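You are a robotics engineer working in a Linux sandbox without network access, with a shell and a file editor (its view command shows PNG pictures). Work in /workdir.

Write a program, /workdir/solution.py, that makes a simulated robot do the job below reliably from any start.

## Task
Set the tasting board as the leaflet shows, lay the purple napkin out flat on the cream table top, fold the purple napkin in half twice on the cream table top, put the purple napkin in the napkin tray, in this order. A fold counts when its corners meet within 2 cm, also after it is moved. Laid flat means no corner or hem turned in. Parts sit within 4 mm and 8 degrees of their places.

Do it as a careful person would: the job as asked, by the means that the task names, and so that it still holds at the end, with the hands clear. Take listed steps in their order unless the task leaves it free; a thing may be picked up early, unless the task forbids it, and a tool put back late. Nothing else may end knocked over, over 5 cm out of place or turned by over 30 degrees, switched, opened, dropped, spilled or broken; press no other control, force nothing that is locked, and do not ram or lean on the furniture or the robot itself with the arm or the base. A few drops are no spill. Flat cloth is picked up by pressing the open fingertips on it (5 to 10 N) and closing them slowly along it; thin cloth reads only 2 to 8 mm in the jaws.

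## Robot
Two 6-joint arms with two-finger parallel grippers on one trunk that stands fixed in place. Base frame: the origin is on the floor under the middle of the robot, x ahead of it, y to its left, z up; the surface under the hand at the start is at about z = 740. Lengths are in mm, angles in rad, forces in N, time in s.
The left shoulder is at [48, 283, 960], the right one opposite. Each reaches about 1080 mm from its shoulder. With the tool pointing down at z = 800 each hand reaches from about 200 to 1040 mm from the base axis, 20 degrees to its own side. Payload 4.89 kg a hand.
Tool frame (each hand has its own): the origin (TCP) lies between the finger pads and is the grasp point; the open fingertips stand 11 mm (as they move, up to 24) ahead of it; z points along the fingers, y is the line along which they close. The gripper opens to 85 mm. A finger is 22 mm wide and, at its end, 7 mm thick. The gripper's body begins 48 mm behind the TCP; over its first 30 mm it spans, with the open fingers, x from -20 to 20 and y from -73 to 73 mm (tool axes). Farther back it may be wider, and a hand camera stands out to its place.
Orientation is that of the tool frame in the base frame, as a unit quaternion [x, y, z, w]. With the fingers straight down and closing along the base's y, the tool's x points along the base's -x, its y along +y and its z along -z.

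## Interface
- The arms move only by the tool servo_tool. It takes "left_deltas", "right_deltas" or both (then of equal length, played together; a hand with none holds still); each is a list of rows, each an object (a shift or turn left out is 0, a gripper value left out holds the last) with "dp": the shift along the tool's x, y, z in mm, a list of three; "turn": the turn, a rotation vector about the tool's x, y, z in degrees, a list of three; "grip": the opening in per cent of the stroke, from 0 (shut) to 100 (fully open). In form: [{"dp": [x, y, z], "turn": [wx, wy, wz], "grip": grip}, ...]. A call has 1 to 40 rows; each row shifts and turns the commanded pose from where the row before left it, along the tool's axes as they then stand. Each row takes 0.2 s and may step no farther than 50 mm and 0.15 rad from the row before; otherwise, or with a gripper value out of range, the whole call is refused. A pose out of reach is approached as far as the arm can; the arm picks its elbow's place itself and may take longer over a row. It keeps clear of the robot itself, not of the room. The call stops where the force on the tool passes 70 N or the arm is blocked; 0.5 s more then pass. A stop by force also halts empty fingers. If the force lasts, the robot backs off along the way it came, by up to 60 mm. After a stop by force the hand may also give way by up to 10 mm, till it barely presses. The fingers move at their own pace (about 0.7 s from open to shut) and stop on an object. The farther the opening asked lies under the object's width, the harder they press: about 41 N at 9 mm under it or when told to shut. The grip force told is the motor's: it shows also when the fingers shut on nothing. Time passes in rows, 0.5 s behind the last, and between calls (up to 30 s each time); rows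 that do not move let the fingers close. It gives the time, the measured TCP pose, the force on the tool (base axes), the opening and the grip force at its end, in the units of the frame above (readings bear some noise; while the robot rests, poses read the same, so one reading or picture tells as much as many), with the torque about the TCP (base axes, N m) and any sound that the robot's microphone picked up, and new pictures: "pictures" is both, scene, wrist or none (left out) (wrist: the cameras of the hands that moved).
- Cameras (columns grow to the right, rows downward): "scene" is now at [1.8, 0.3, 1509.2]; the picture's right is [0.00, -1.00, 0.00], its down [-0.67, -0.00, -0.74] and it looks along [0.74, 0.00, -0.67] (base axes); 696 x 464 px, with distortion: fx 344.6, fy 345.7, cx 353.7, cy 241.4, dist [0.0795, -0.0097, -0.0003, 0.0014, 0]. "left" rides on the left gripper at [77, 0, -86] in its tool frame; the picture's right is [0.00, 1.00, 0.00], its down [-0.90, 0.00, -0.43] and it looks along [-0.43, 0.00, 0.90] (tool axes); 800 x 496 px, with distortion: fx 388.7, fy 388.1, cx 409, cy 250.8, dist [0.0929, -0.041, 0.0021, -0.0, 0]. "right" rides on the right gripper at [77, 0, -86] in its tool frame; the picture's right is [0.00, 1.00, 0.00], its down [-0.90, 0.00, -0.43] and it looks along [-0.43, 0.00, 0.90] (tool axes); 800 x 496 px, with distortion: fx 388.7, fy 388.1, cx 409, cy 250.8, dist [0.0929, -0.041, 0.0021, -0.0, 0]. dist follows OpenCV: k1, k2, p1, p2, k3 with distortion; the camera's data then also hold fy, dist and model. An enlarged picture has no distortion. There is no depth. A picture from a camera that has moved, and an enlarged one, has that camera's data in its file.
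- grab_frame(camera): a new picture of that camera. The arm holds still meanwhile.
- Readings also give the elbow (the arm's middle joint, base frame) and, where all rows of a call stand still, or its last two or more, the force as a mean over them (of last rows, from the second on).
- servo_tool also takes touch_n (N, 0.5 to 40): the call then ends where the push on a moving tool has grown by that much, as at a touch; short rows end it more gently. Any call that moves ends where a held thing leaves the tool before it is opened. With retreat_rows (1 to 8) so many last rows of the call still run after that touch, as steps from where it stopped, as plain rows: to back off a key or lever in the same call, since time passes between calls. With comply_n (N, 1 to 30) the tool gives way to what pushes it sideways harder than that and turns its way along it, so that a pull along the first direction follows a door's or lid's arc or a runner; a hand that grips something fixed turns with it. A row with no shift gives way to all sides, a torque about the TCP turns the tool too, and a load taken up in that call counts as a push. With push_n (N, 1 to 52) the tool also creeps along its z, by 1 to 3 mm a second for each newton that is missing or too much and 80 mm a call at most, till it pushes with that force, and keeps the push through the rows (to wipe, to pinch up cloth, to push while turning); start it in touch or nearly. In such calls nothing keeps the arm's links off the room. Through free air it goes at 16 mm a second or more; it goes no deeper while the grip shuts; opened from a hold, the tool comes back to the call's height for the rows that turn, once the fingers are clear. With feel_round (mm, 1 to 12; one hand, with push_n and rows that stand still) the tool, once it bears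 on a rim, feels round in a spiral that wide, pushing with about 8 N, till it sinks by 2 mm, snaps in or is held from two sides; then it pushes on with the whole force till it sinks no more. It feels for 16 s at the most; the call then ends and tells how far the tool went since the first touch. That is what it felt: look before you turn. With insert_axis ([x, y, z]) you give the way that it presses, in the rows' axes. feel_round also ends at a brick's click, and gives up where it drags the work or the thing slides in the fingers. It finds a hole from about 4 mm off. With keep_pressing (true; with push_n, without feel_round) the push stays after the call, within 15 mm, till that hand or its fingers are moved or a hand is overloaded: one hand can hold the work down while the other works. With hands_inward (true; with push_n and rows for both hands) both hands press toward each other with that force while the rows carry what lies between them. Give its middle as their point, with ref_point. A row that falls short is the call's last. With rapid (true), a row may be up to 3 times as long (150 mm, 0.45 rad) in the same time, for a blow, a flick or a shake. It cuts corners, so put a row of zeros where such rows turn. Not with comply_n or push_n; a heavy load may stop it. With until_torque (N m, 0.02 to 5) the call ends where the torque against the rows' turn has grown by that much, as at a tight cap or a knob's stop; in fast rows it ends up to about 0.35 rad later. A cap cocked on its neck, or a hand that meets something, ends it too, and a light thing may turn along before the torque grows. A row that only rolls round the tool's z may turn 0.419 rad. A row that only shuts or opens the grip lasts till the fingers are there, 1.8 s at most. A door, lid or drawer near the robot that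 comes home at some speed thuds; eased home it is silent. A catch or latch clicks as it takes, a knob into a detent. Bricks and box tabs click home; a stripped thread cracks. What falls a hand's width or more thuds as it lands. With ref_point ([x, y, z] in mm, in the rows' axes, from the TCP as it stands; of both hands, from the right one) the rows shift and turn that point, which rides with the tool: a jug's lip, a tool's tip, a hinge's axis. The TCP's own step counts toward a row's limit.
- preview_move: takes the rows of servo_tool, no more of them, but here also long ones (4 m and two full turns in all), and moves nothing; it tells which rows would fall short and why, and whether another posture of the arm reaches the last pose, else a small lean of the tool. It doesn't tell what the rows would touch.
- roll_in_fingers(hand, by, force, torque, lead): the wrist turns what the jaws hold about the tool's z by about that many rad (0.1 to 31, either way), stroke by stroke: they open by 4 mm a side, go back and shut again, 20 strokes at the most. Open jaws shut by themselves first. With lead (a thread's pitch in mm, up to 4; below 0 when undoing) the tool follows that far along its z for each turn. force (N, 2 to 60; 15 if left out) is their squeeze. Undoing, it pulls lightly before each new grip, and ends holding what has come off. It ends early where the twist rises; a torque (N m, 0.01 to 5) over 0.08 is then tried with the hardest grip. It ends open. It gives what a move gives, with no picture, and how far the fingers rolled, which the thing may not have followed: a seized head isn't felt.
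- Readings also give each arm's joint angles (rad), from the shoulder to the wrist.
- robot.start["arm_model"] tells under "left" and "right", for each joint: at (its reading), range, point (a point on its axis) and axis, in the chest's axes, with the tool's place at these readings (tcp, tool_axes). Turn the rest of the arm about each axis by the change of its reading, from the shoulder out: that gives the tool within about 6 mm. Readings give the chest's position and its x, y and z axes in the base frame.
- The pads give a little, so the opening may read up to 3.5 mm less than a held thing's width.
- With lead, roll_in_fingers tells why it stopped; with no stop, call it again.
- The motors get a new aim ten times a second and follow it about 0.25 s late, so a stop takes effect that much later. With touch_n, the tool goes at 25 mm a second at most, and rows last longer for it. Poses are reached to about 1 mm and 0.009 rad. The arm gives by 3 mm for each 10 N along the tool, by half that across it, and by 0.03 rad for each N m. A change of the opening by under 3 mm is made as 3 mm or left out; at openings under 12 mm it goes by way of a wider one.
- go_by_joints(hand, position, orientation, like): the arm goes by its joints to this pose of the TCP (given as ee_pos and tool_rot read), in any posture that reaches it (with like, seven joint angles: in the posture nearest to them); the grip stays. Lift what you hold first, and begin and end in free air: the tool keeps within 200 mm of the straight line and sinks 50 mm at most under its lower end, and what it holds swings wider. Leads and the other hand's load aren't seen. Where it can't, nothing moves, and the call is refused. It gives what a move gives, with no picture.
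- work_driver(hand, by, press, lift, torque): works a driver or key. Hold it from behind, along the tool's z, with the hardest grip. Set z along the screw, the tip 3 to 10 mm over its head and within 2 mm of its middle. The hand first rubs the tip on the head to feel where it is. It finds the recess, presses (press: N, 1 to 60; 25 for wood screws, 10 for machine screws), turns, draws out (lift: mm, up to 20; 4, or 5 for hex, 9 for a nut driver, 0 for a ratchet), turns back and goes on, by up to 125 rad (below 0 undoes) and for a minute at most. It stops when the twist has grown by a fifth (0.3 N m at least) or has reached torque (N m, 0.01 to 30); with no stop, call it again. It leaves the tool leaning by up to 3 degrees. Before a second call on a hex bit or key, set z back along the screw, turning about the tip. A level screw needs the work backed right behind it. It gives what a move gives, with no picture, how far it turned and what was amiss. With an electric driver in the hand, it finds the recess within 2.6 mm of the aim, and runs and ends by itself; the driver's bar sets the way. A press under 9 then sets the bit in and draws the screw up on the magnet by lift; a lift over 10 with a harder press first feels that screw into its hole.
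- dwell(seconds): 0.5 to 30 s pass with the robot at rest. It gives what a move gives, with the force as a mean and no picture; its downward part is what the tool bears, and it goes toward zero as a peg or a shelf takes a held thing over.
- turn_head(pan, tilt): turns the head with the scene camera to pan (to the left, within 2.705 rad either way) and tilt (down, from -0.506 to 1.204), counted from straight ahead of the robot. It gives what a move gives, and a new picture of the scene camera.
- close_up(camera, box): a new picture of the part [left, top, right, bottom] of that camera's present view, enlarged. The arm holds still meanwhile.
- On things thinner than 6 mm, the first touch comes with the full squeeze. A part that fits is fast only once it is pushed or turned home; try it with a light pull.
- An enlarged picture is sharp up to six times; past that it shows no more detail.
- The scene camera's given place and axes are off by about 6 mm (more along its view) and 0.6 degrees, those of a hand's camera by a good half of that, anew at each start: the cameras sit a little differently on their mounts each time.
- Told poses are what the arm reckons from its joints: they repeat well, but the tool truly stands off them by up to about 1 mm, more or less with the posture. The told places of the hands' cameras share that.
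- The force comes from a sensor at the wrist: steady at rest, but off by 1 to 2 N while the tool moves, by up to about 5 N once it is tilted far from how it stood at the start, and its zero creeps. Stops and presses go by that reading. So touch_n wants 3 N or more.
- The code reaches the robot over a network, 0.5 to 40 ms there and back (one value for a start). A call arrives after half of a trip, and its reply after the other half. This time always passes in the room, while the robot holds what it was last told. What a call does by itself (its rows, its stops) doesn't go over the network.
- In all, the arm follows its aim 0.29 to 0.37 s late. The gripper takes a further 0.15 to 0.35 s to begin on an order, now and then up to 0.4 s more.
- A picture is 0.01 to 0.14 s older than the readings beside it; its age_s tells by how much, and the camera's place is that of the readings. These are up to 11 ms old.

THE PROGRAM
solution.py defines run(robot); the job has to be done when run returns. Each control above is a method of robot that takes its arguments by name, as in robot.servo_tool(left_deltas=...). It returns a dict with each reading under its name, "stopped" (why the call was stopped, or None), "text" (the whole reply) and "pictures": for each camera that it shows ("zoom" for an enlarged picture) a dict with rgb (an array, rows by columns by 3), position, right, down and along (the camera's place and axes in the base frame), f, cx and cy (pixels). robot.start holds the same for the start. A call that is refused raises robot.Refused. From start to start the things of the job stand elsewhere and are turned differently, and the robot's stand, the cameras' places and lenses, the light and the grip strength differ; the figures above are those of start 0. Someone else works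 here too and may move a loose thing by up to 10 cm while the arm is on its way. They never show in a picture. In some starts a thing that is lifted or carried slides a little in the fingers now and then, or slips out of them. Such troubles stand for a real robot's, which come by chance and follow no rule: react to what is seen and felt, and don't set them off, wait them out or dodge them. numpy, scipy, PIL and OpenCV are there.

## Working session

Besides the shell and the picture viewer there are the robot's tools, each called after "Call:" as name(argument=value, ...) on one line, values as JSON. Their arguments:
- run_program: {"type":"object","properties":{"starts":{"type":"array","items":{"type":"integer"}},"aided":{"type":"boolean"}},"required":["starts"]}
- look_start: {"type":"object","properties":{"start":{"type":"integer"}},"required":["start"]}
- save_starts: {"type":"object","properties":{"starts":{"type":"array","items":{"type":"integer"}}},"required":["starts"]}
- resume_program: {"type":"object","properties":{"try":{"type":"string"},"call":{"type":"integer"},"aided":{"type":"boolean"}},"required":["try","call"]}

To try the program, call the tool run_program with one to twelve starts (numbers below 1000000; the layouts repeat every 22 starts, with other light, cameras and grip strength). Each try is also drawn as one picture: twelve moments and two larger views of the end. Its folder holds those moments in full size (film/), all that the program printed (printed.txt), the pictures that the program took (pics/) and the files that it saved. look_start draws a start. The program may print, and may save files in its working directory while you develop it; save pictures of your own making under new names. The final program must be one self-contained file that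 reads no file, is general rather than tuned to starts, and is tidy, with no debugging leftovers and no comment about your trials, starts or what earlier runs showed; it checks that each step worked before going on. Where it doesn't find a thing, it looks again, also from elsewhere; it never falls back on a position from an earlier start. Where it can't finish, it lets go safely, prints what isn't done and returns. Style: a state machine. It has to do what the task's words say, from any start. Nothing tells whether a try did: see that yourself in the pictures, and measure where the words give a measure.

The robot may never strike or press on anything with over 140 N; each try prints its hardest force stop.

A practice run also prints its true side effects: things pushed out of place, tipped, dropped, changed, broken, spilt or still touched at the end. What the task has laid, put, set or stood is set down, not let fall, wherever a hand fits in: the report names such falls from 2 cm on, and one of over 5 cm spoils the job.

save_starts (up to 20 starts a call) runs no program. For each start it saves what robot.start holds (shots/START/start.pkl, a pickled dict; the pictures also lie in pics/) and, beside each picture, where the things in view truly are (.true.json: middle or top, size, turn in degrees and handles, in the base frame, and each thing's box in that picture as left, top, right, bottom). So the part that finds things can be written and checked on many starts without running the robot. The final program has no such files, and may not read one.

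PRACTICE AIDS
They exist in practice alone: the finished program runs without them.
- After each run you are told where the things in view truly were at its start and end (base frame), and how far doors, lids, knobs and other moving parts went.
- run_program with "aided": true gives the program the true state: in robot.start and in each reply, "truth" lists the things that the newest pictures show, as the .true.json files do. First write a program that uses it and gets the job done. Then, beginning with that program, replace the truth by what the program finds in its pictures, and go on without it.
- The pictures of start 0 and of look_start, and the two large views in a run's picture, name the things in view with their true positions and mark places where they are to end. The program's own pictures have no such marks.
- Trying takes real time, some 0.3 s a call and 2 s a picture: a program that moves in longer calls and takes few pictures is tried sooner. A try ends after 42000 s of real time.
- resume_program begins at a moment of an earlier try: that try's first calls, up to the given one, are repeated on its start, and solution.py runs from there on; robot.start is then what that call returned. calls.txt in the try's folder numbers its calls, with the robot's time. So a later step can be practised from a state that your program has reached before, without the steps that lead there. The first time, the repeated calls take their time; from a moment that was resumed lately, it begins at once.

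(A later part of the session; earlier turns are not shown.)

```bash
cd /workdir; for d in runs/019_*; do echo "== $d $(grep -E 'SIGN short' $d/log.txt | awk '{printf "%s ",$3}') | $(grep 'SIGN felt' $d/log.txt | sed 's/SIGN felt \(\[[^]]*\]\).*/\1/' | tr '\n' ' ') | $(grep -E 'CUP short' $d/log.txt | awk '{printf "%s ",$3}') $(grep END $d/log.txt)"; grep -E "^slide|^carry H" $d/log.txt | sed 's/array//g;s/Hold//;s/hand=//' | cut -c1-120; grep -E "^ #" $d/log.txt | grep -vE "force on the tool changed|it sank" | grep -E "stopped|left the|reach|thud|short" | cut -c1-220 | head -6; done; grep -E "STATE" runs/019_start94/log.txt | awk '{printf "%s ",$2}'
```

```text
== runs/019_start118 -0.5 8.8 -0.6 9.3  | [ 0.5  0.6 -1. ] [-1.4  1.6 -1. ]  | 0.1 0.8 0.0 0.5  END 1332.96
slide (('right', web=0.0, tilt=38), ([1014.,   13.,  -69.]), ([994.,  13., -69.]))
carry ('right', web=0.0, tilt=30) 84.0 [994.  13. -69.] [ 752. -450.  -90.]
== runs/019_start142 4.3 7.9 16.8 14.4  | [0.3 0.1 3.4] [ 0.6  1.8 -0.9] [-0.1 -0.4 16. ] [ 0.4 -1.6  4.5]  | -0.3 0.5 0.3 0.0  END 1143.36
slide (('left', web=0.0, tilt=-30), ([1023.,  138.,   54.]), ([943.,  -2.,  74.]))
carry ('right', web=0.0, tilt=-30) 84.0 [944.  -1.  74.] [ 642. -400.   90.]
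== runs/019_start168 9.5 9.7 0.8 10.2  | [-0.5 -1.9 -0.5] [-0.9 -1.1 -0.1] [0.4 0.3 0.4]  | 8.5 -0.8 0.2 0.1  END 1027.27
carry ('right', web=0.0, tilt=30) 84.0 [995. -43. -85.] [ 642. -500.  -90.]
== runs/019_start191 13.2 -0.2 14.1 9.2  | [-1.2  3.6  3.2] [ 1.  -0.5 13.6] [-0.3 -2.  -0.7]  | -0.6 -0.3 0.2 -0.5  END 1058.83
slide (('right', web=-141.0, tilt=-30), ([1045.,   36.,   64.]), ([985., -84.,  74.]))
carry ('right', web=0.0, tilt=-30) 84.0 [987. -83.  73.] [ 642. -400.   90.]
== runs/019_start216 0.0 -3.6 9.5 9.6  | [3.7 0.9 2.2] [-2.7 -2.9  4.6]  | -0.4 0.8 -0.5 -0.2  END 1103.19
carry ('right', web=0.0, tilt=30) 84.0 [1002.  -54.  -88.] [ 642. -550.  -90.]
== runs/019_start221 -0.8 -0.1 9.6 9.0  | [ 0.3 -2.2 -0.4] [-0.8 -1.6 -0.8]  | 0.2 0.2 0.1 0.3  END 935.19
slide (('right', web=0.0, tilt=-45), ([1029.,  -21.,  105.]), ([989., -41., 105.]))
carry ('right', web=0.0, tilt=-30) 84.0 [991. -41. 105.] [ 752. -490.   80.]
== runs/019_start24 0.1 0.5 -0.6 9.4  | [-3.  -1.3  2.4]  | 8.9 -0.08 0.0 0.3  END 1119.51
slide (('left', web=0.0, tilt=38), ([1052.,   94.,  -93.]), ([992., -26., -93.]))
carry ('right', web=0.0, tilt=30) 84.0 [993. -26. -93.] [ 642. -400.  -90.]
carry ('right', web=0.0, tilt=20) 84.0 [ 992. -135.  -92.] [ 642. -400.  -90.]
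== runs/019_start254 9.9 -0.4 10.0 9.9  | [-1.8  3.   0. ] [ 0.4 -1.4  0. ] [ 0.  -2.2 -0.1]  | 0.0 0.1 0.1 0.0  END 1036.4
slide (('right', web=0.0, tilt=-45), ([1044., -137.,   77.]), ([1024., -177.,   77.]))
carry ('right', web=0.0, tilt=-30) 84.0 [1025. -177.   77.] [ 642. -550.   90.]
== runs/019_start271 9.8 -0.8 9.5 9.0  | [-0.1 -2.5 -0.2] [-1.1  1.7 -0.5] [-0.1  0.1 -0.1]  | 8.7 0.2 0.1 -0.37  END 999.88
slide (('right', web=0.0, tilt=38), ([1024.,   -8.,  -54.]), ([1004.,   -8.,  -54.]))
carry ('right', web=0.0, tilt=30) 84.0 [1004.   -9.  -54.] [ 642. -500.  -90.]
== runs/019_start47 10.5 -0.4 0.4 -0.3  | [-0.1 -1.7  0.6]  | 0.1 5.6 0.4 9.7  END 954.48
carry ('right', web=0.0, tilt=30) 84.0 [1030. -213. -118.] [ 752. -460.  -80.]
== runs/019_start70 10.2 -0.2 -0.5 9.9  | [ 0.7 -2.4  3.7] [-2.3  2.6  3.4]  | -0.1 0.7 -0.1 -0.5  END 1447.55
carry ('right', web=0.0, tilt=10) 84.0 [1003. -290.  -88.] [ 642. -600.  -90.]
== runs/019_start94 16.0 -0.4 13.0 -0.8  | [ 0.8  5.2 10.1] [ 0.9  0.2 12.1]  | 0.4 0.4  END 2220.74
slide (('left', web=75.0, tilt=-20), ([987.,  12., 108.]), ([967.,  12., 108.]))
carry ('right', web=0.0, tilt=-30) 84.0 [968.  13. 109.] [ 642. -500.   90.]
 #107 t217.3 w785 r[808.6, -241.3, 832.1] F[0.2, 0.6, 0.7] w0.0 g26 stopped in row 2 (right hand): the held thing left the tool; the comma
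 #195 t368.1 w1148 r[784.8, -478.4, 870.3] F[-0.1, -0.2, 0.3] w43.7 g0 stopped in row 6 (right hand): the held thing left the tool; the comma
survey read_leaflet next_on_board clear_place clear_place fetch_board slide_board fetch_board next_on_board set_sign next_on_board set_sign next_on_board set_sign next_on_board set_sign lost survey next_on_board set_sign next_on_board set_cup survey next_on_board set_cup next_on_board set_cup next_on_board set_cup lost survey next_on_board set_cup survey next_on_board set_cup survey next_on_board set_cup survey next_on_board set_cup survey next_on_board set_cup survey next_on_board set_cup survey next_on_board set_cup survey next_on_board set_cup survey next_on_board set_cup 
```

```bash
cd /workdir; f(){ grep -E "^ #|^SIGN short|STATE set|^CUP" runs/019_start$1/log.txt | awk -v a=$2 -v b=$3 '/^ #/{n=substr($1,2)+0} n>=a&&n<=b' | sed 's/ w[0-9]* r/ r/;s/stopped in row/ROW/;s/(right hand): the force on the tool changed.*/touch/' | cut -c1-130; }; echo 94; f 94 66 108; f 94 188 197; echo 142; f 142 76 100
```

```text
94
 #66 t117.3 r[609.5, -611.8, 877.4] F[0.5, 0.8, 0.0] w4.7 g33 pictures 
 #67 t118.9 r[609.2, -611.6, 827.6] F[-0.2, 2.3, 11.7] w4.7 g33 
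 #68 t119.8 r[609.0, -610.3, 826.5] F[-2.4, 6.3, 23.0] w4.7 g33 
 #69 t120.9 r[608.9, -610.4, 824.0] F[0.1, -0.4, 0.5] w4.7 g33 touch_n ROW 3 touch
SIGN short 16.0
 #70 t132.7 r[609.8, -606.7, 818.1] F[-0.9, 0.6, 1.3] w4.7 g33 push_n feel_round insert_axis ROW 2 (right hand): it sank and bears
 #71 t134.0 r[609.9, -606.8, 818.0] F[0.1, 0.3, -0.1] w24.2 g0 
 #72 t135.3 r[610.0, -606.8, 855.6] F[-0.2, 0.2, 0.4] w24.2 g0 
STATE set_sign
 #73 t138.4 r[768.8, -345.7, 894.7] F[0.0, -0.2, 0.4] w85.0 g0 
 #74 t139.3 r[768.8, -346.0, 894.8] F[-0.1, -0.3, 0.4] w85.0 g0 pictures 
 #75 t142.8 r[794.0, -351.2, 838.9] F[0.4, 0.2, 0.9] w24.6 g0 
 #76 t144.9 r[793.7, -351.0, 803.7] F[0.1, -0.5, 0.2] w24.6 g0 touch_n 
 #77 t146.4 r[793.7, -351.0, 803.7] F[-0.2, -0.4, 0.0] w4.7 g34 
 #78 t147.7 r[793.6, -351.1, 817.8] F[0.3, 0.0, 0.0] w4.7 g33 
 #79 t148.6 r[793.3, -351.3, 832.2] F[0.2, -0.1, 0.3] w4.7 g33 
 #80 t153.7 r[608.9, -535.7, 831.3] F[0.0, 0.1, 0.7] w4.7 g33 
 #81 t154.6 r[609.0, -535.4, 831.3] F[0.2, 0.4, 0.3] w4.7 g33 pictures 
 #82 t155.6 r[608.0, -537.6, 822.5] F[0.2, 0.6, 0.7] w4.7 g33 
 #83 t158.0 r[608.7, -537.4, 807.6] F[0.2, -0.6, 1.1] w4.7 g34 touch_n ROW 8 touch
SIGN short -0.4
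 #84 t159.5 r[608.7, -537.4, 807.6] F[0.4, -0.4, 0.5] w24.2 g0 
 #85 t160.8 r[608.6, -537.2, 845.6] F[0.2, -0.8, -0.2] w24.2 g0 
STATE set_sign
 #86 t164.0 r[806.6, -169.9, 894.8] F[-0.1, 0.0, 0.3] w85.0 g0 
 #87 t164.9 r[806.5, -170.1, 894.7] F[0.0, -0.2, 0.1] w85.0 g0 pictures 
 #88 t168.4 r[831.4, -175.3, 838.9] F[0.1, -0.2, 0.6] w24.2 g0 
 #89 t170.5 r[830.5, -175.3, 803.9] F[0.2, 0.1, 0.9] w24.2 g0 touch_n 
 #90 t172.0 r[830.5, -175.5, 804.0] F[0.5, -0.2, 0.8] w4.7 g33 
 #91 t173.3 r[831.4, -174.8, 818.1] F[0.4, 0.5, -0.1] w4.7 g33 
 #92 t174.8 r[831.4, -173.8, 878.0] F[0.1, -0.5, -0.5] w4.7 g33 
 #93 t179.6 r[609.2, -463.6, 878.4] F[0.4, 0.1, 0.2] w4.7 g34 
 #94 t180.5 r[609.2, -463.6, 878.2] F[0.3, -0.1, 0.4] w4.7 g33 pictures 
 #95 t182.1 r[609.1, -461.9, 822.1] F[0.7, -0.5, 0.7] w4.7 g33 
 #96 t183.1 r[609.3, -462.4, 821.0] F[0.5, 0.1, 1.6] w4.7 g33 touch_n ROW 3 touch
SIGN short 13.0
 #97 t200.4 r[609.3, -462.2, 820.1] F[1.8, -4.9, 9.3] w5.1 g33 push_n feel_round insert_axis 
 #98 t202.1 r[609.2, -462.2, 820.1] F[0.4, 0.0, 0.6] w24.2 g0 
 #99 t203.4 r[608.0, -460.6, 854.0] F[0.1, 0.2, -0.4] w24.2 g0 
STATE set_sign
 #100 t206.3 r[794.0, -228.1, 894.3] F[0.4, 0.1, 0.9] w85.0 g0 
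 #101 t207.2 r[794.0, -228.1, 894.2] F[0.2, -0.2, 0.9] w85.0 g0 pictures 
 #102 t210.7 r[819.2, -234.2, 838.9] F[-0.2, -0.5, 0.4] w24.6 g0 
 #103 t212.8 r[819.5, -234.2, 803.9] F[0.4, 0.3, 0.3] w24.6 g0 touch_n 
 #104 t214.3 r[819.5, -234.2, 803.8] F[0.2, 0.3, 0.3] w4.7 g33 
 #105 t215.6 r[818.5, -234.0, 818.1] F[0.2, 0.4, -0.1] w4.7 g33 
 #106 t216.5 r[818.4, -234.3, 832.3] F[0.3, -0.5, 0.5] w0.0 g26 
 #107 t217.3 r[808.6, -241.3, 832.1] F[0.2, 0.6, 0.7] w0.0 g26 ROW 2 (right hand): the held thing left the tool; the comma
 #108 t218.8 r[808.5, -241.4, 832.1] F[0.4, 0.4, 0.6] w49.9 g0 
 #188 t355.2 r[655.0, -537.1, 797.4] F[0.3, -0.4, 1.1] w60.1 g0 
 #189 t356.5 r[654.3, -537.0, 829.3] F[0.4, 0.1, 0.7] w60.1 g0 
STATE set_cup
 #190 t359.4 r[785.3, -480.0, 894.7] F[0.1, -0.6, 0.0] w85.0 g0 
 #191 t361.2 r[785.0, -479.2, 894.6] F[0.4, -0.1, 0.2] w85.0 g0 pictures 
 #192 t362.8 r[785.4, -479.1, 815.1] F[0.1, -0.7, 0.8] w65.9 g0 
 #193 t364.6 r[784.6, -479.1, 784.9] F[0.1, -0.3, 1.4] w65.9 g0 touch_n 
 #194 t366.3 r[784.7, -479.0, 785.2] F[-0.2, -0.8, 1.1] w46.8 g21 
 #195 t368.1 r[784.8, -478.4, 870.3] F[-0.1, -0.2, 0.3] w43.7 g0 ROW 6 (right hand): the held thing left the tool; the comma
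 #196 t369.0 r[784.8, -478.4, 870.4] F[0.1, -0.2, 0.4] w50.3 g0 
 #197 t370.2 r[784.7, -478.5, 910.2] F[0.2, -0.3, 0.0] w50.3 g0 
142
 #76 t153.8 r[807.8, -185.8, 803.4] F[-0.1, 0.4, 1.1] w5.0 g34 
 #77 t155.0 r[807.7, -185.8, 818.4] F[-0.7, 0.5, -0.5] w5.0 g34 
 #78 t156.2 r[807.7, -185.6, 849.3] F[0.5, 0.6, -0.4] w5.0 g34 
 #79 t161.2 r[609.0, -438.0, 849.9] F[-0.2, 0.3, 0.0] w5.0 g34 
 #80 t162.0 r[608.8, -437.9, 849.6] F[-0.6, -0.1, -0.1] w5.0 g34 pictures 
 #81 t163.0 r[607.2, -440.5, 822.2] F[-0.4, 0.3, 0.3] w5.0 g35 
 #82 t164.6 r[607.9, -439.6, 815.9] F[-0.7, 0.7, 0.4] w5.0 g34 touch_n ROW 5 touch
SIGN short 7.9
 #83 t182.4 r[608.1, -437.7, 807.1] F[1.5, -2.1, 8.1] w5.0 g34 push_n feel_round insert_axis 
 #84 t184.0 r[608.1, -437.7, 807.1] F[-0.9, 0.2, -0.5] w24.1 g0 
 #85 t185.2 r[606.9, -436.8, 841.3] F[-0.9, 0.8, -0.3] w24.1 g0 
STATE set_sign
 #86 t188.4 r[820.7, -4.8, 894.6] F[-0.6, 0.9, 0.3] w85.1 g0 
 #87 t189.2 r[821.2, -6.1, 894.3] F[0.1, 0.6, 0.1] w85.1 g0 pictures 
 #88 t192.7 r[842.8, -9.6, 839.3] F[-0.2, 0.0, 0.3] w24.1 g0 
 #89 t194.7 r[843.1, -9.7, 804.3] F[0.2, 0.9, 0.3] w24.1 g0 touch_n 
 #90 t196.1 r[843.1, -9.7, 804.3] F[0.2, 1.2, 0.0] w5.0 g34 
 #91 t197.3 r[843.2, -9.7, 818.3] F[-0.1, 0.4, 1.4] w5.3 g30 
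 #92 t198.7 r[843.1, -9.4, 878.0] F[-1.2, 0.8, -0.5] w5.0 g34 
 #93 t203.7 r[610.3, -365.6, 877.5] F[-0.1, 0.0, 0.4] w5.0 g34 
 #94 t204.4 r[610.3, -365.8, 877.2] F[-0.4, 0.0, 0.2] w5.0 g34 pictures 
 #95 t205.9 r[606.2, -362.9, 824.7] F[0.1, -1.8, 8.6] w5.0 g34 
 #96 t206.7 r[606.4, -362.8, 824.7] F[0.4, -2.6, 13.3] w5.0 g34 
 #97 t207.7 r[607.0, -362.9, 824.8] F[-0.1, -0.1, 2.1] w5.0 g34 touch_n ROW 3 touch
SIGN short 16.8
 #98 t224.9 r[605.7, -362.3, 824.0] F[2.5, -2.8, 7.3] w5.3 g35 push_n feel_round insert_axis 
 #99 t226.5 r[605.6, -362.3, 824.0] F[-0.8, 0.0, 0.7] w24.1 g0 
 #100 t227.7 r[604.8, -361.4, 858.7] F[-1.0, 0.2, 0.2] w24.1 g0 
STATE set_sign
```

```bash
cd /workdir; ls; wc -l src/* dev/*.py; cat dev/build.sh; cat src/a_head.py src/b_see.py
```

```text
__pycache__
dev
pics
runs
shots
solution.py
src
start0
   107 src/a_head.py
   170 src/b_see.py
   164 src/c_find.py
   172 src/d_arm.py
    56 src/e_plan.py
   403 src/f_job.py
    31 src/z_run.py
    43 dev/base0.py
    78 dev/base1.py
    60 dev/cl1.py
    81 dev/cl2.py
    36 dev/cl3.py
    90 dev/cl4.py
    84 dev/cl5.py
    99 dev/cl6.py
   126 dev/cl7.py
   138 dev/cl8.py
   145 dev/cl9.py
    23 dev/colstat.py
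    44 dev/dbg.py
    22 dev/geo.py
    24 dev/layouts.py
    33 dev/room.py
    12 dev/sheet.py
    28 dev/t_find.py
    21 dev/t_fing.py
    14 dev/t_fing2.py
    47 dev/x1.py
  2351 total
#!/bin/bash
# build.sh [experiment files...] ; no argument: the final program
cd /workdir
if [ $# -eq 0 ]; then cat src/*.py | grep -v '#DBG' > solution.py; else cat src/*.py dev/dbg.py "$@" > solution.py; fi
python3 -m py_compile solution.py && wc -l solution.py
"""Set the tasting board, then spread, fold and stow the purple napkin.

Lengths are in mm and angles in degrees. A flat pose is (x, y, yaw) in the base frame.
"""
from collections import Counter, namedtuple
from itertools import combinations, product

import cv2
import numpy as np
from scipy.spatial.transform import Rotation

HANDS = ("left", "right")
SIDE = {"left": 1, "right": -1}
COLOURS = ("green", "blue", "yellow", "red")
AHEAD, LEFT = np.array([1.0, 0.0]), np.array([0.0, 1.0])

TABLE = 740.0
TABLE_SIZE = (560.0, 1320.0)
BOARD_SIZE, BOARD_TOP, SEAT_DEPTH = (300.0, 90.0), TABLE + 22, 10.0
SEATS = (-112.5, -37.5, 37.5, 112.5)      # along the board, from the left with its slots at the back
WELL_LINE, SLOT_LINE = -12.0, 33.4        # across the board
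HOLDER_SIZE, HOLDER_FLOOR = (240.0, 50.0), TABLE + 8
SIGN_SIZE, SIGN_HEIGHT = (40.0, 5.0), 60.0
CUP_RADIUS, CUP_HEIGHT = 24.0, 38.0
TRAY_SIZE, TRAY_FLOOR, TRAY_TOP = (210.0, 210.0), TABLE + 5, TABLE + 20
NAPKIN = 290.0


class Stuck(Exception):
    """A step cannot be done."""


# ------------------------------------------------------------------ plane geometry

def length(v):
    return np.linalg.norm(v, axis=-1)


def unit(v):
    return np.asarray(v, float) / (length(v)[..., None] + 1e-9)


def heading(v):
    v = np.asarray(v, float)
    return np.degrees(np.arctan2(v[..., 1], v[..., 0]))


def along(angle):
    return np.stack([np.cos(np.radians(angle)), np.sin(np.radians(angle))], -1)


def wrap(angle, period=360):
    return (angle + period / 2) % period - period / 2


def nearest(angle, wish, period=180):
    """The equivalent of the angle that lies nearest to the wished one."""
    return wish + wrap(angle - wish, period)


def turned(points, angle):
    """Points (2-D or 3-D) turned about the vertical."""
    out = np.array(points, float)
    c, s = along(angle)
    out[..., :2] = out[..., :2] @ np.array([[c, s], [-s, c]])
    return out


def placed(points, pose):
    """Points of a thing's own frame in the base frame."""
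    out = turned(points, pose[2])
    out[..., :2] += pose[:2]
    return out


def local(points, pose):
    return turned(np.asarray(points, float)[..., :2] - pose[:2], -pose[2])


def raised(points, z):
    points = np.asarray(points, float)[..., :2]
    return np.concatenate([points, np.broadcast_to(z, points.shape[:-1])[..., None]], -1)


def rectangle(size, centre=(0, 0)):
    return np.array([[1, 1], [-1, 1], [-1, -1], [1, -1]]) * np.array(size) / 2 + centre


def circle(radius, centre=(0, 0)):
    return radius * along(np.arange(0, 360, 15)) + centre


def prism(outline, low, high):
    return np.vstack([raised(outline, low), raised(outline, high)])


def traced(outline, step):
    """Evenly spaced points along a closed outline."""
    ends = np.roll(outline, -1, 0)
    return np.vstack([np.linspace(a, b, int(length(b - a) / step) + 1, endpoint=False)
                      for a, b in zip(outline, ends)])


def gap(points, pose, size):
    """Distance of points from a rectangle; negative inside it."""
    over = np.abs(local(points, pose)) - np.array(size) / 2
    return length(np.maximum(over, 0)) + np.minimum(over.max(-1), 0)


# ------------------------------------------------------------------ seeing

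HUES = {"purple": (28, 75, 0.2), "blue": (100, 150, 0.35), "green": (-158, -108, 0.24),
        "yellow": (-97, -72, 0.45), "wood": (-68, -41, 0.25), "brown": (-44, -14, 0.18),
        "red": (-22, 8, 0.55)}            # hue from, hue to, least saturation
CELL = 4.0
GRID = np.stack(np.meshgrid(np.arange(500, 1200, CELL), np.arange(-860, 860, CELL), indexing="ij"), -1)
Fit = namedtuple("Fit", "pose support count")


class View:
    """A picture with its camera. Colours are taken relative to the cream table top."""

    def __init__(self, picture, shift=0.0):
        self.origin = np.array(picture["position"], float) + shift
        self.axes = np.array([picture["right"], picture["down"], picture["along"]], float)
        self.focal = np.array([picture["f"], picture.get("fy", picture["f"])], float)
        self.middle = np.array([picture["cx"], picture["cy"]], float)
        self.lens = np.array(picture.get("dist", np.zeros(5)), float)
        raw = np.asarray(picture["rgb"], np.float32)
        self.rgb = cv2.GaussianBlur(raw / self.cream(raw), (0, 0), 0.7)
        red, green, blue = cv2.split(np.log(self.rgb + 0.02))
        self.hue = np.degrees(np.arctan2(blue - green, red - green))
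        self.saturation = np.hypot(blue - green, red - green)
        self.light, self.peak = self.rgb.min(2), self.rgb.max(2)
        grey = np.uint8((self.peak < 0.42) & (self.saturation < 0.24))
        self.hidden = cv2.dilate(cv2.morphologyEx(grey, cv2.MORPH_OPEN, np.ones((7, 7))), np.ones((9, 9)))

    @staticmethod
    def cream(raw):
        pixels = raw[::3, ::3].reshape(-1, 3) + 1
        red, green, blue = pixels.T
        pale = pixels[(green > 90) & (abs(red / green - 1.1) < 0.14) & (abs(blue / green - 0.86) < 0.14)]
        if len(pale) < 200:
            return np.float32([210, 195, 165])
        low, high = np.percentile(pale[:, 1], [40, 80])
        return np.median(pale[(pale[:, 1] >= low) & (pale[:, 1] <= high)], 0)

    def pixels(self, points):
        seen = (np.asarray(points, float) - self.origin) @ self.axes.T
        x, y = (np.clip(seen[..., i] / np.maximum(seen[..., 2], 1), -1.7, 1.7) for i in (0, 1))
        k1, k2, p1, p2, k3 = self.lens
        r2 = np.minimum(x * x + y * y, 3)
        gain = 1 + k1 * r2 + k2 * r2 ** 2 + k3 * r2 ** 3
        return self.middle + self.focal * np.stack([x * gain + 2 * p1 * x * y + p2 * (r2 + 2 * x * x),
                                                    y * gain + 2 * p2 * x * y + p1 * (r2 + 2 * y * y)], -1)

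    def rays(self, pixels):
        bent = (np.asarray(pixels, float).reshape(-1, 1, 2) - self.middle) / self.focal
        return unit(raised(cv2.undistortPoints(bent, np.eye(3), self.lens).reshape(-1, 2), 1.0) @ self.axes)

    def points(self, pixels, z):
        """Where the rays through these pixels reach the height z."""
        rays = self.rays(pixels)
        return self.origin + rays * ((z - self.origin[2]) / rays[:, 2])[:, None]

    @staticmethod
    def read(image, pixels, outside=0.0):
        """Values of an image at a 2-D array of pixel places."""
        return cv2.remap(np.float32(image), np.float32(pixels), None, cv2.INTER_LINEAR, borderValue=outside)

    def visible(self, pixels):
        return self.read(self.hidden, pixels, 1.0) < 0.01

    def hide(self, points):
        """Leave the outline of these 3-D points out of all later searches."""
        hull = cv2.convexHull(np.int32(self.pixels(points)))
        cv2.fillConvexPoly(self.hidden, hull, 1)
        cv2.polylines(self.hidden, [hull], True, 1, 7)

    def mask(self, name):
        if name == "cream":
            return (self.saturation < 0.17) & (self.light > 0.55)
        low, high, least = HUES[name]
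        found = (self.hue > low) & (self.hue < high) & (self.saturation > least)
        if name == "red":
            return found & ((self.peak > 0.5) | (self.saturation > 1))
        if name == "blue":
            return found & (self.light < 0.5)
        return found & (self.peak < 0.62) if name == "brown" else found


def evidence(views, name, points):
    """For a 2-D array of 3-D points: 1 where the views show the colour, -1 where not, 0 unseen."""
    votes = seen = 0.0
    for view in views:
        pixels = view.pixels(points)
        visible = view.visible(pixels)
        votes = votes + visible * (2 * view.read(view.mask(name), pixels) - 1)
        seen = seen + visible
    return np.float32(votes / np.maximum(seen, 1))


def best_match(chart, size, yaws, margin=16):
    """Score and pose of the rectangle that the chart's evidence fills best and exceeds least."""
    half = int(length(np.array(size)) / 2 + margin) // int(CELL) + 1
    cells = CELL * np.moveaxis(np.mgrid[-half:half + 1, -half:half + 1], 0, -1)
    matches = []
    for yaw in yaws:
        away = gap(cells, np.array([0, 0, yaw]), size)
        inside, around = away < 0, (away > 4) & (away < 4 + margin)
        kernel = np.float32(inside / inside.sum() - 0.5 * around / around.sum())
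        score = cv2.filter2D(chart, -1, kernel, borderType=cv2.BORDER_CONSTANT)
        matches.append((score.max(), np.r_[GRID.reshape(-1, 2)[score.argmax()], yaw]))
    return max(matches, key=lambda match: match[0])


def edge_offsets(view, points, tangents, span):
    """Search across an outline for the step from dark inside to light outside.

    Gives the outline's normals in the picture, the offsets of the steps in pixels, the pixels
    per mm, which points are in view and which of them have a step.
    """
    pixels = view.pixels(points)
    normals = unit(view.pixels(points + tangents) - pixels)[:, ::-1] * [1, -1]
    scale = view.focal[0] / np.maximum((points - view.origin) @ view.axes[2], 1)
    far = int(min(span * scale.max(), 40)) + 4
    steps = np.arange(-far, far + 0.1, 0.5)
    lines = pixels[:, None] + steps[:, None] * normals[:, None]
    profile = view.read(view.light, lines)
    rise = (profile[:, 4:] - profile[:, :-4]) * view.visible(lines[:, 2:-2])
    steps = steps[2:-2]
    near = np.exp(-0.5 * (steps / (span * scale[:, None] + 1)) ** 2)
    rows, best = np.arange(len(points)), np.clip((rise * near).argmax(1), 1, len(steps) - 2)
    before, peak, after = (rise[rows, best + i] for i in (-1, 0, 1))
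    offsets = steps[best] + np.clip(0.25 * (after - before) / np.maximum(2 * peak - before - after, 1e-6), -1, 1)
    visible = view.visible(pixels[None])[0]
    return normals, offsets, scale, visible, visible & (peak > 0.035)


def silhouette(view, shape, step):
    """Points and tangents along the edges that bound a convex 3-D shape in a view."""
    seen = (shape - view.origin) @ view.axes.T
    hull = shape[cv2.convexHull(np.float32(1000 * seen[:, :2] / np.maximum(seen[:, 2:], 1)),
                                returnPoints=False).ravel()]
    points, tangents = [], []
    for a, b in zip(hull, np.roll(hull, -1, 0)):
        count = int(length(b - a) / step) + 1
        points.append(a + (b - a) * (np.arange(count)[:, None] + 0.5) / count)
        tangents.append(np.tile(unit(b - a), (count, 1)))
    return np.vstack(points), np.vstack(tangents)


def fit(views, shapes, pose, spans=(12, 8, 4, 2, 1.5), free=(1, 1, 0, 1), step=4.0):
    """Move a thing, made of convex shapes darker than their surround, onto its edges in the views.

    free tells which of x, y, z and yaw may change; a change of z comes back as a fourth value.
    """
    state, free = np.array([pose[0], pose[1], 0, pose[2]], float), np.array(free, bool)
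    support = count = 0
    for span in spans:
        slopes, misses, count = [], [], 0
        for view in views:
            parts = [silhouette(view, placed(shape, state[[0, 1, 3]]) + [0, 0, state[2]], step) for shape in shapes]
            points, tangents = (np.vstack(part) for part in zip(*parts))
            normals, offsets, scale, visible, found = edge_offsets(view, points, tangents, span)
            swing = np.radians(1) * raised(turned(points[:, :2] - state[:2], 90), 0)
            moves = [view.pixels(points + move) - view.pixels(points) for move in (*np.eye(3), swing)]
            slopes.append(((np.stack(moves, 1) * normals[:, None]).sum(-1) / scale[:, None])[found])
            misses.append((offsets / scale)[found])
            count += visible.sum()
        slopes, misses, change = np.vstack(slopes)[:, free], np.concatenate(misses), np.zeros(free.sum())
        for tolerance in np.geomspace(span, span / 4, 6):
            weighted = slopes.T / (1 + ((misses - slopes @ change) / tolerance) ** 2) ** 2
            change = np.linalg.solve(weighted @ slopes + 0.3 * np.eye(len(change)), weighted @ misses)
        state[free] += change
        support = (abs(misses - slopes @ change) < 1.2).sum() / max(count, 1)
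    return Fit(state[[0, 1, 3, 2]] if free[2] else state[[0, 1, 3]], support, count)
```

```bash
cd /workdir; cat src/c_find.py
```

```text
# ------------------------------------------------------------------ finding the rigid things

BOARD_SHAPES = [prism(rectangle(BOARD_SIZE), TABLE, BOARD_TOP),
                *(raised(circle(22.5, (u, WELL_LINE)), BOARD_TOP) for u in SEATS),
                *(raised(rectangle((42, 6), (u, SLOT_LINE)), BOARD_TOP) for u in SEATS)]
HOLDER_SHAPE = prism(rectangle(HOLDER_SIZE), TABLE, HOLDER_FLOOR)
TRAY_SHAPE = prism(rectangle(TRAY_SIZE), TABLE, TRAY_TOP)
FINGERTIP = {"near": -67.5, "far": -88.0, "depth": 97.0}      # from the hand camera, in tool axes


def cup_shape(foot=TABLE):
    return np.vstack([raised(circle(19), foot), raised(circle(CUP_RADIUS), foot + CUP_HEIGHT)])


def sign_shape(foot):
    return prism(rectangle(SIGN_SIZE), foot + 8, foot + SIGN_HEIGHT)


def mount_error(views, rotation, opening):
    """How far a hand camera sits off its told place, in tool axes, from where it sees the open fingers.

    rotation is the tool's orientation at the last view.
    """
    light = cv2.resize(np.max([view.light for view in views], 0), None, fx=3, fy=3, interpolation=cv2.INTER_CUBIC)
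    _, labels = cv2.connectedComponents(cv2.morphologyEx(np.uint8(light < 0.6), cv2.MORPH_OPEN, np.ones((9, 9))))
    fingers = np.uint8(np.isin(labels, labels[-1][labels[-1] > 0]))
    rows, columns = np.nonzero(cv2.morphologyEx(fingers, cv2.MORPH_GRADIENT, np.ones((3, 3))))
    rays = rotation.inv().apply(views[-1].rays((np.c_[columns, rows] - 1) / 3))
    rays = rays[rays[:, 0] > -1.2 * rays[:, 2]]
    slopes, sums = [], []
    for side in (1, -1):
        x, y, z = rays[side * rays[:, 1] > 0].T
        if len(x) < 200:
            return None
        top, tip, flank = (np.median(v[v < np.percentile(v, 0.5) + 0.005]) for v in (-x / z, side * y / z, -side * y / x))
        slopes += [[1, 0, top], [0, side, -tip], [flank, side, 0]]
        sums += [FINGERTIP["near"] + top * FINGERTIP["depth"], opening / 2 - tip * FINGERTIP["depth"],
                 opening / 2 + flank * FINGERTIP["far"]]
    error = np.linalg.lstsq(np.array(slopes), np.array(sums), rcond=None)[0]
    sound = abs(np.array(slopes) @ error - sums).max() < 1.0 and length(error) < 14
    return error if sound else None


def find_table(views):
    """Pose of the table top, with its long side across."""
    chart = evidence(views, "cream", raised(GRID, TABLE))
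    xs, ys = GRID[:, 0, 0], GRID[0, :, 1]
    front = xs[np.argmax(np.cumsum(0.3 - chart[:50, abs(ys) < 400].mean(1)))] + CELL / 2
    band = chart[(xs > front + 8) & (xs < front + 300)].mean(0)
    half = int(TABLE_SIZE[1] / 2 / CELL)
    ends = np.r_[[-1] * 4, [1] * 12, np.zeros(2 * half - 23), [1] * 12, [-1] * 4]
    return np.array([front + TABLE_SIZE[0] / 2, ys[np.correlate(band, ends, "same").argmax()], 0])


def table_chart(views, name, z, table):
    return evidence(views, name, raised(GRID, z)) * (gap(GRID, table - [12, 0, 0], TABLE_SIZE) < -8)


def fit_board(views, pose, spans=(12, 8, 4, 2, 1.5)):
    found = fit(views, BOARD_SHAPES, pose, spans)
    return found.pose if found.support > 0.5 and found.count > 80 else None


def find_board(views, table):
    score, pose = best_match(table_chart(views, "wood", BOARD_TOP - 8, table), BOARD_SIZE, range(0, 180, 4))
    if score < 0.6:
        return None
    pose = fit(views, BOARD_SHAPES[:1], pose).pose
    return fit_board(views, max((fit(views, BOARD_SHAPES, pose + [0, 0, turn], (4, 2)) for turn in (0, 180)),
                                key=lambda found: found.support).pose, (4, 2, 1.5))


def find_tray(views, table):
    score, pose = best_match(table_chart(views, "brown", TRAY_TOP - 8, table), TRAY_SIZE, range(0, 90, 4))
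    return fit(views, [TRAY_SHAPE], pose).pose if score > 0.5 else None


def fit_holder(views, pose):
    found = fit(views, [HOLDER_SHAPE], pose)
    return found.pose if found.support > 0.35 and found.count > 30 else None


def find_holder(views, table, board):
    chart = table_chart(views, "wood", HOLDER_FLOOR, table)
    for colour in COLOURS:
        chart[table_chart(views, colour, HOLDER_FLOOR, table) > -0.5] = 0
    if board is not None:
        chart[gap(GRID, board, BOARD_SIZE) < 14] = 0
    score, pose = best_match(chart, HOLDER_SIZE, range(-180, 0, 3))
    return fit_holder(views, pose) if score > 0.4 else None


def sign_score(views, colour, pose, foot, shifts):
    """How well the views show a sign standing at the pose, for each shift along its face."""
    u = np.arange(-30, 30.1, 2)
    places = placed(np.outer(np.add.outer(shifts, u), AHEAD), pose)
    chart = evidence(views, colour, np.stack([raised(places, foot + z) for z in (22, 28, 34, 57, 58.5)]))
    weights = np.where(abs(u) < 19, 1 / 19, np.where(abs(u) > 23, -0.5 / 8, 0))
    return np.minimum(*(part.mean(0).reshape(len(shifts), -1) @ weights for part in (chart[:3], chart[3:])))


def find_sign(views, colour, holder):
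    """Pose of the sign of this colour as it stands in the holder."""
    shifts = np.arange(-110, 111, 2.0)
    score = sign_score(views, colour, holder, HOLDER_FLOOR, shifts)
    if score.max() < 0.45:
        return None
    pose = np.r_[placed(shifts[score.argmax()] * AHEAD, holder), holder[2]]
    pose = fit(views, [sign_shape(HOLDER_FLOOR)], pose, (4, 2, 1.5), (1, 1, 0, 0), 2).pose
    return np.r_[placed(local(pose, holder) * AHEAD, holder), holder[2]]


def fit_cup(views, place, foot=TABLE, spans=(12, 8, 4, 2, 1.5)):
    found = fit(views, [cup_shape(foot)], np.r_[place, 0], spans, (1, 1, 0, 0))
    return found.pose[:2] if found.support > 0.45 and found.count > 15 else None


def find_cup(views, colour, table, taken=()):
    """Place of the cup of this colour; taken are the places of other cups."""
    chart = np.maximum(table_chart(views, colour, TABLE + 30, table), 0)
    for place in taken:
        chart[length(GRID - place) < 28] = 0
    disc = np.float32(length(np.moveaxis(np.mgrid[-7:8, -7:8], 0, -1)) * CELL < 28)
    score = cv2.filter2D(chart, -1, disc / disc.sum())
    return fit_cup(views, GRID.reshape(-1, 2)[score.argmax()]) if score.max() > 0.08 else None


# ------------------------------------------------------------------ reading the leaflet

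def find_plan(view):
    """Corners (clockwise from top left) of the leaflet's drawing of the board from above."""
    paper = cv2.morphologyEx(np.uint8(view.mask("cream")), cv2.MORPH_CLOSE, np.ones((2, 2)))
    ink = cv2.morphologyEx(1 - paper, cv2.MORPH_OPEN, np.ones((5, 5)))
    plans = []
    for contour in cv2.findContours(ink, cv2.RETR_LIST, cv2.CHAIN_APPROX_NONE)[0]:
        x, y, width, height = cv2.boundingRect(contour)
        area, inner = cv2.contourArea(contour), np.s_[y:y + height, x:x + width]
        if (width > 40 and 2.5 < width / height < 6 and area > 0.8 * width * height
                and view.mask("yellow")[inner].mean() > 0.01 and paper[inner].mean() < 0.25):
            points = contour[:, 0]
            plans.append((area, points[[np.argmax(points @ way) for way in ((-1, -1), (1, -1), (1, 1), (-1, 1))]]))
    return max(plans, key=lambda plan: plan[0])[1] if plans else None


def read_plan(view, corners):
    """The colours of the signs and of the cups, in the order of SEATS."""
    readings = []
    for way in (1, -1):
        drawn = way * rectangle(BOARD_SIZE)[[1, 0, 3, 2]]
        to_picture = cv2.getPerspectiveTransform(np.float32(drawn), np.float32(corners))

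        def shares(patches):
            pixels = cv2.perspectiveTransform(np.float32(patches), to_picture)
            return np.array([view.read(view.mask(colour), pixels).mean(1) for colour in COLOURS])

        bar = np.stack(np.meshgrid(np.arange(-16, 17, 2), np.arange(-5, 5.1)), -1).reshape(-1, 2)
        ring = np.vstack([circle(radius) for radius in (19, 21, 23)])
        readings.append((shares([bar + (u, SLOT_LINE) for u in SEATS]), shares([ring + (u, WELL_LINE) for u in SEATS])))
    reading = max(readings, key=lambda pair: pair[0].max(0).min())
    orders = [[COLOURS[i] for i in share.argmax(0)] for share in reading]
    clear = min(share.max(0).min() for share in reading) > 0.08
    return orders if clear and all(len(set(order)) == len(SEATS) for order in orders) else None
```

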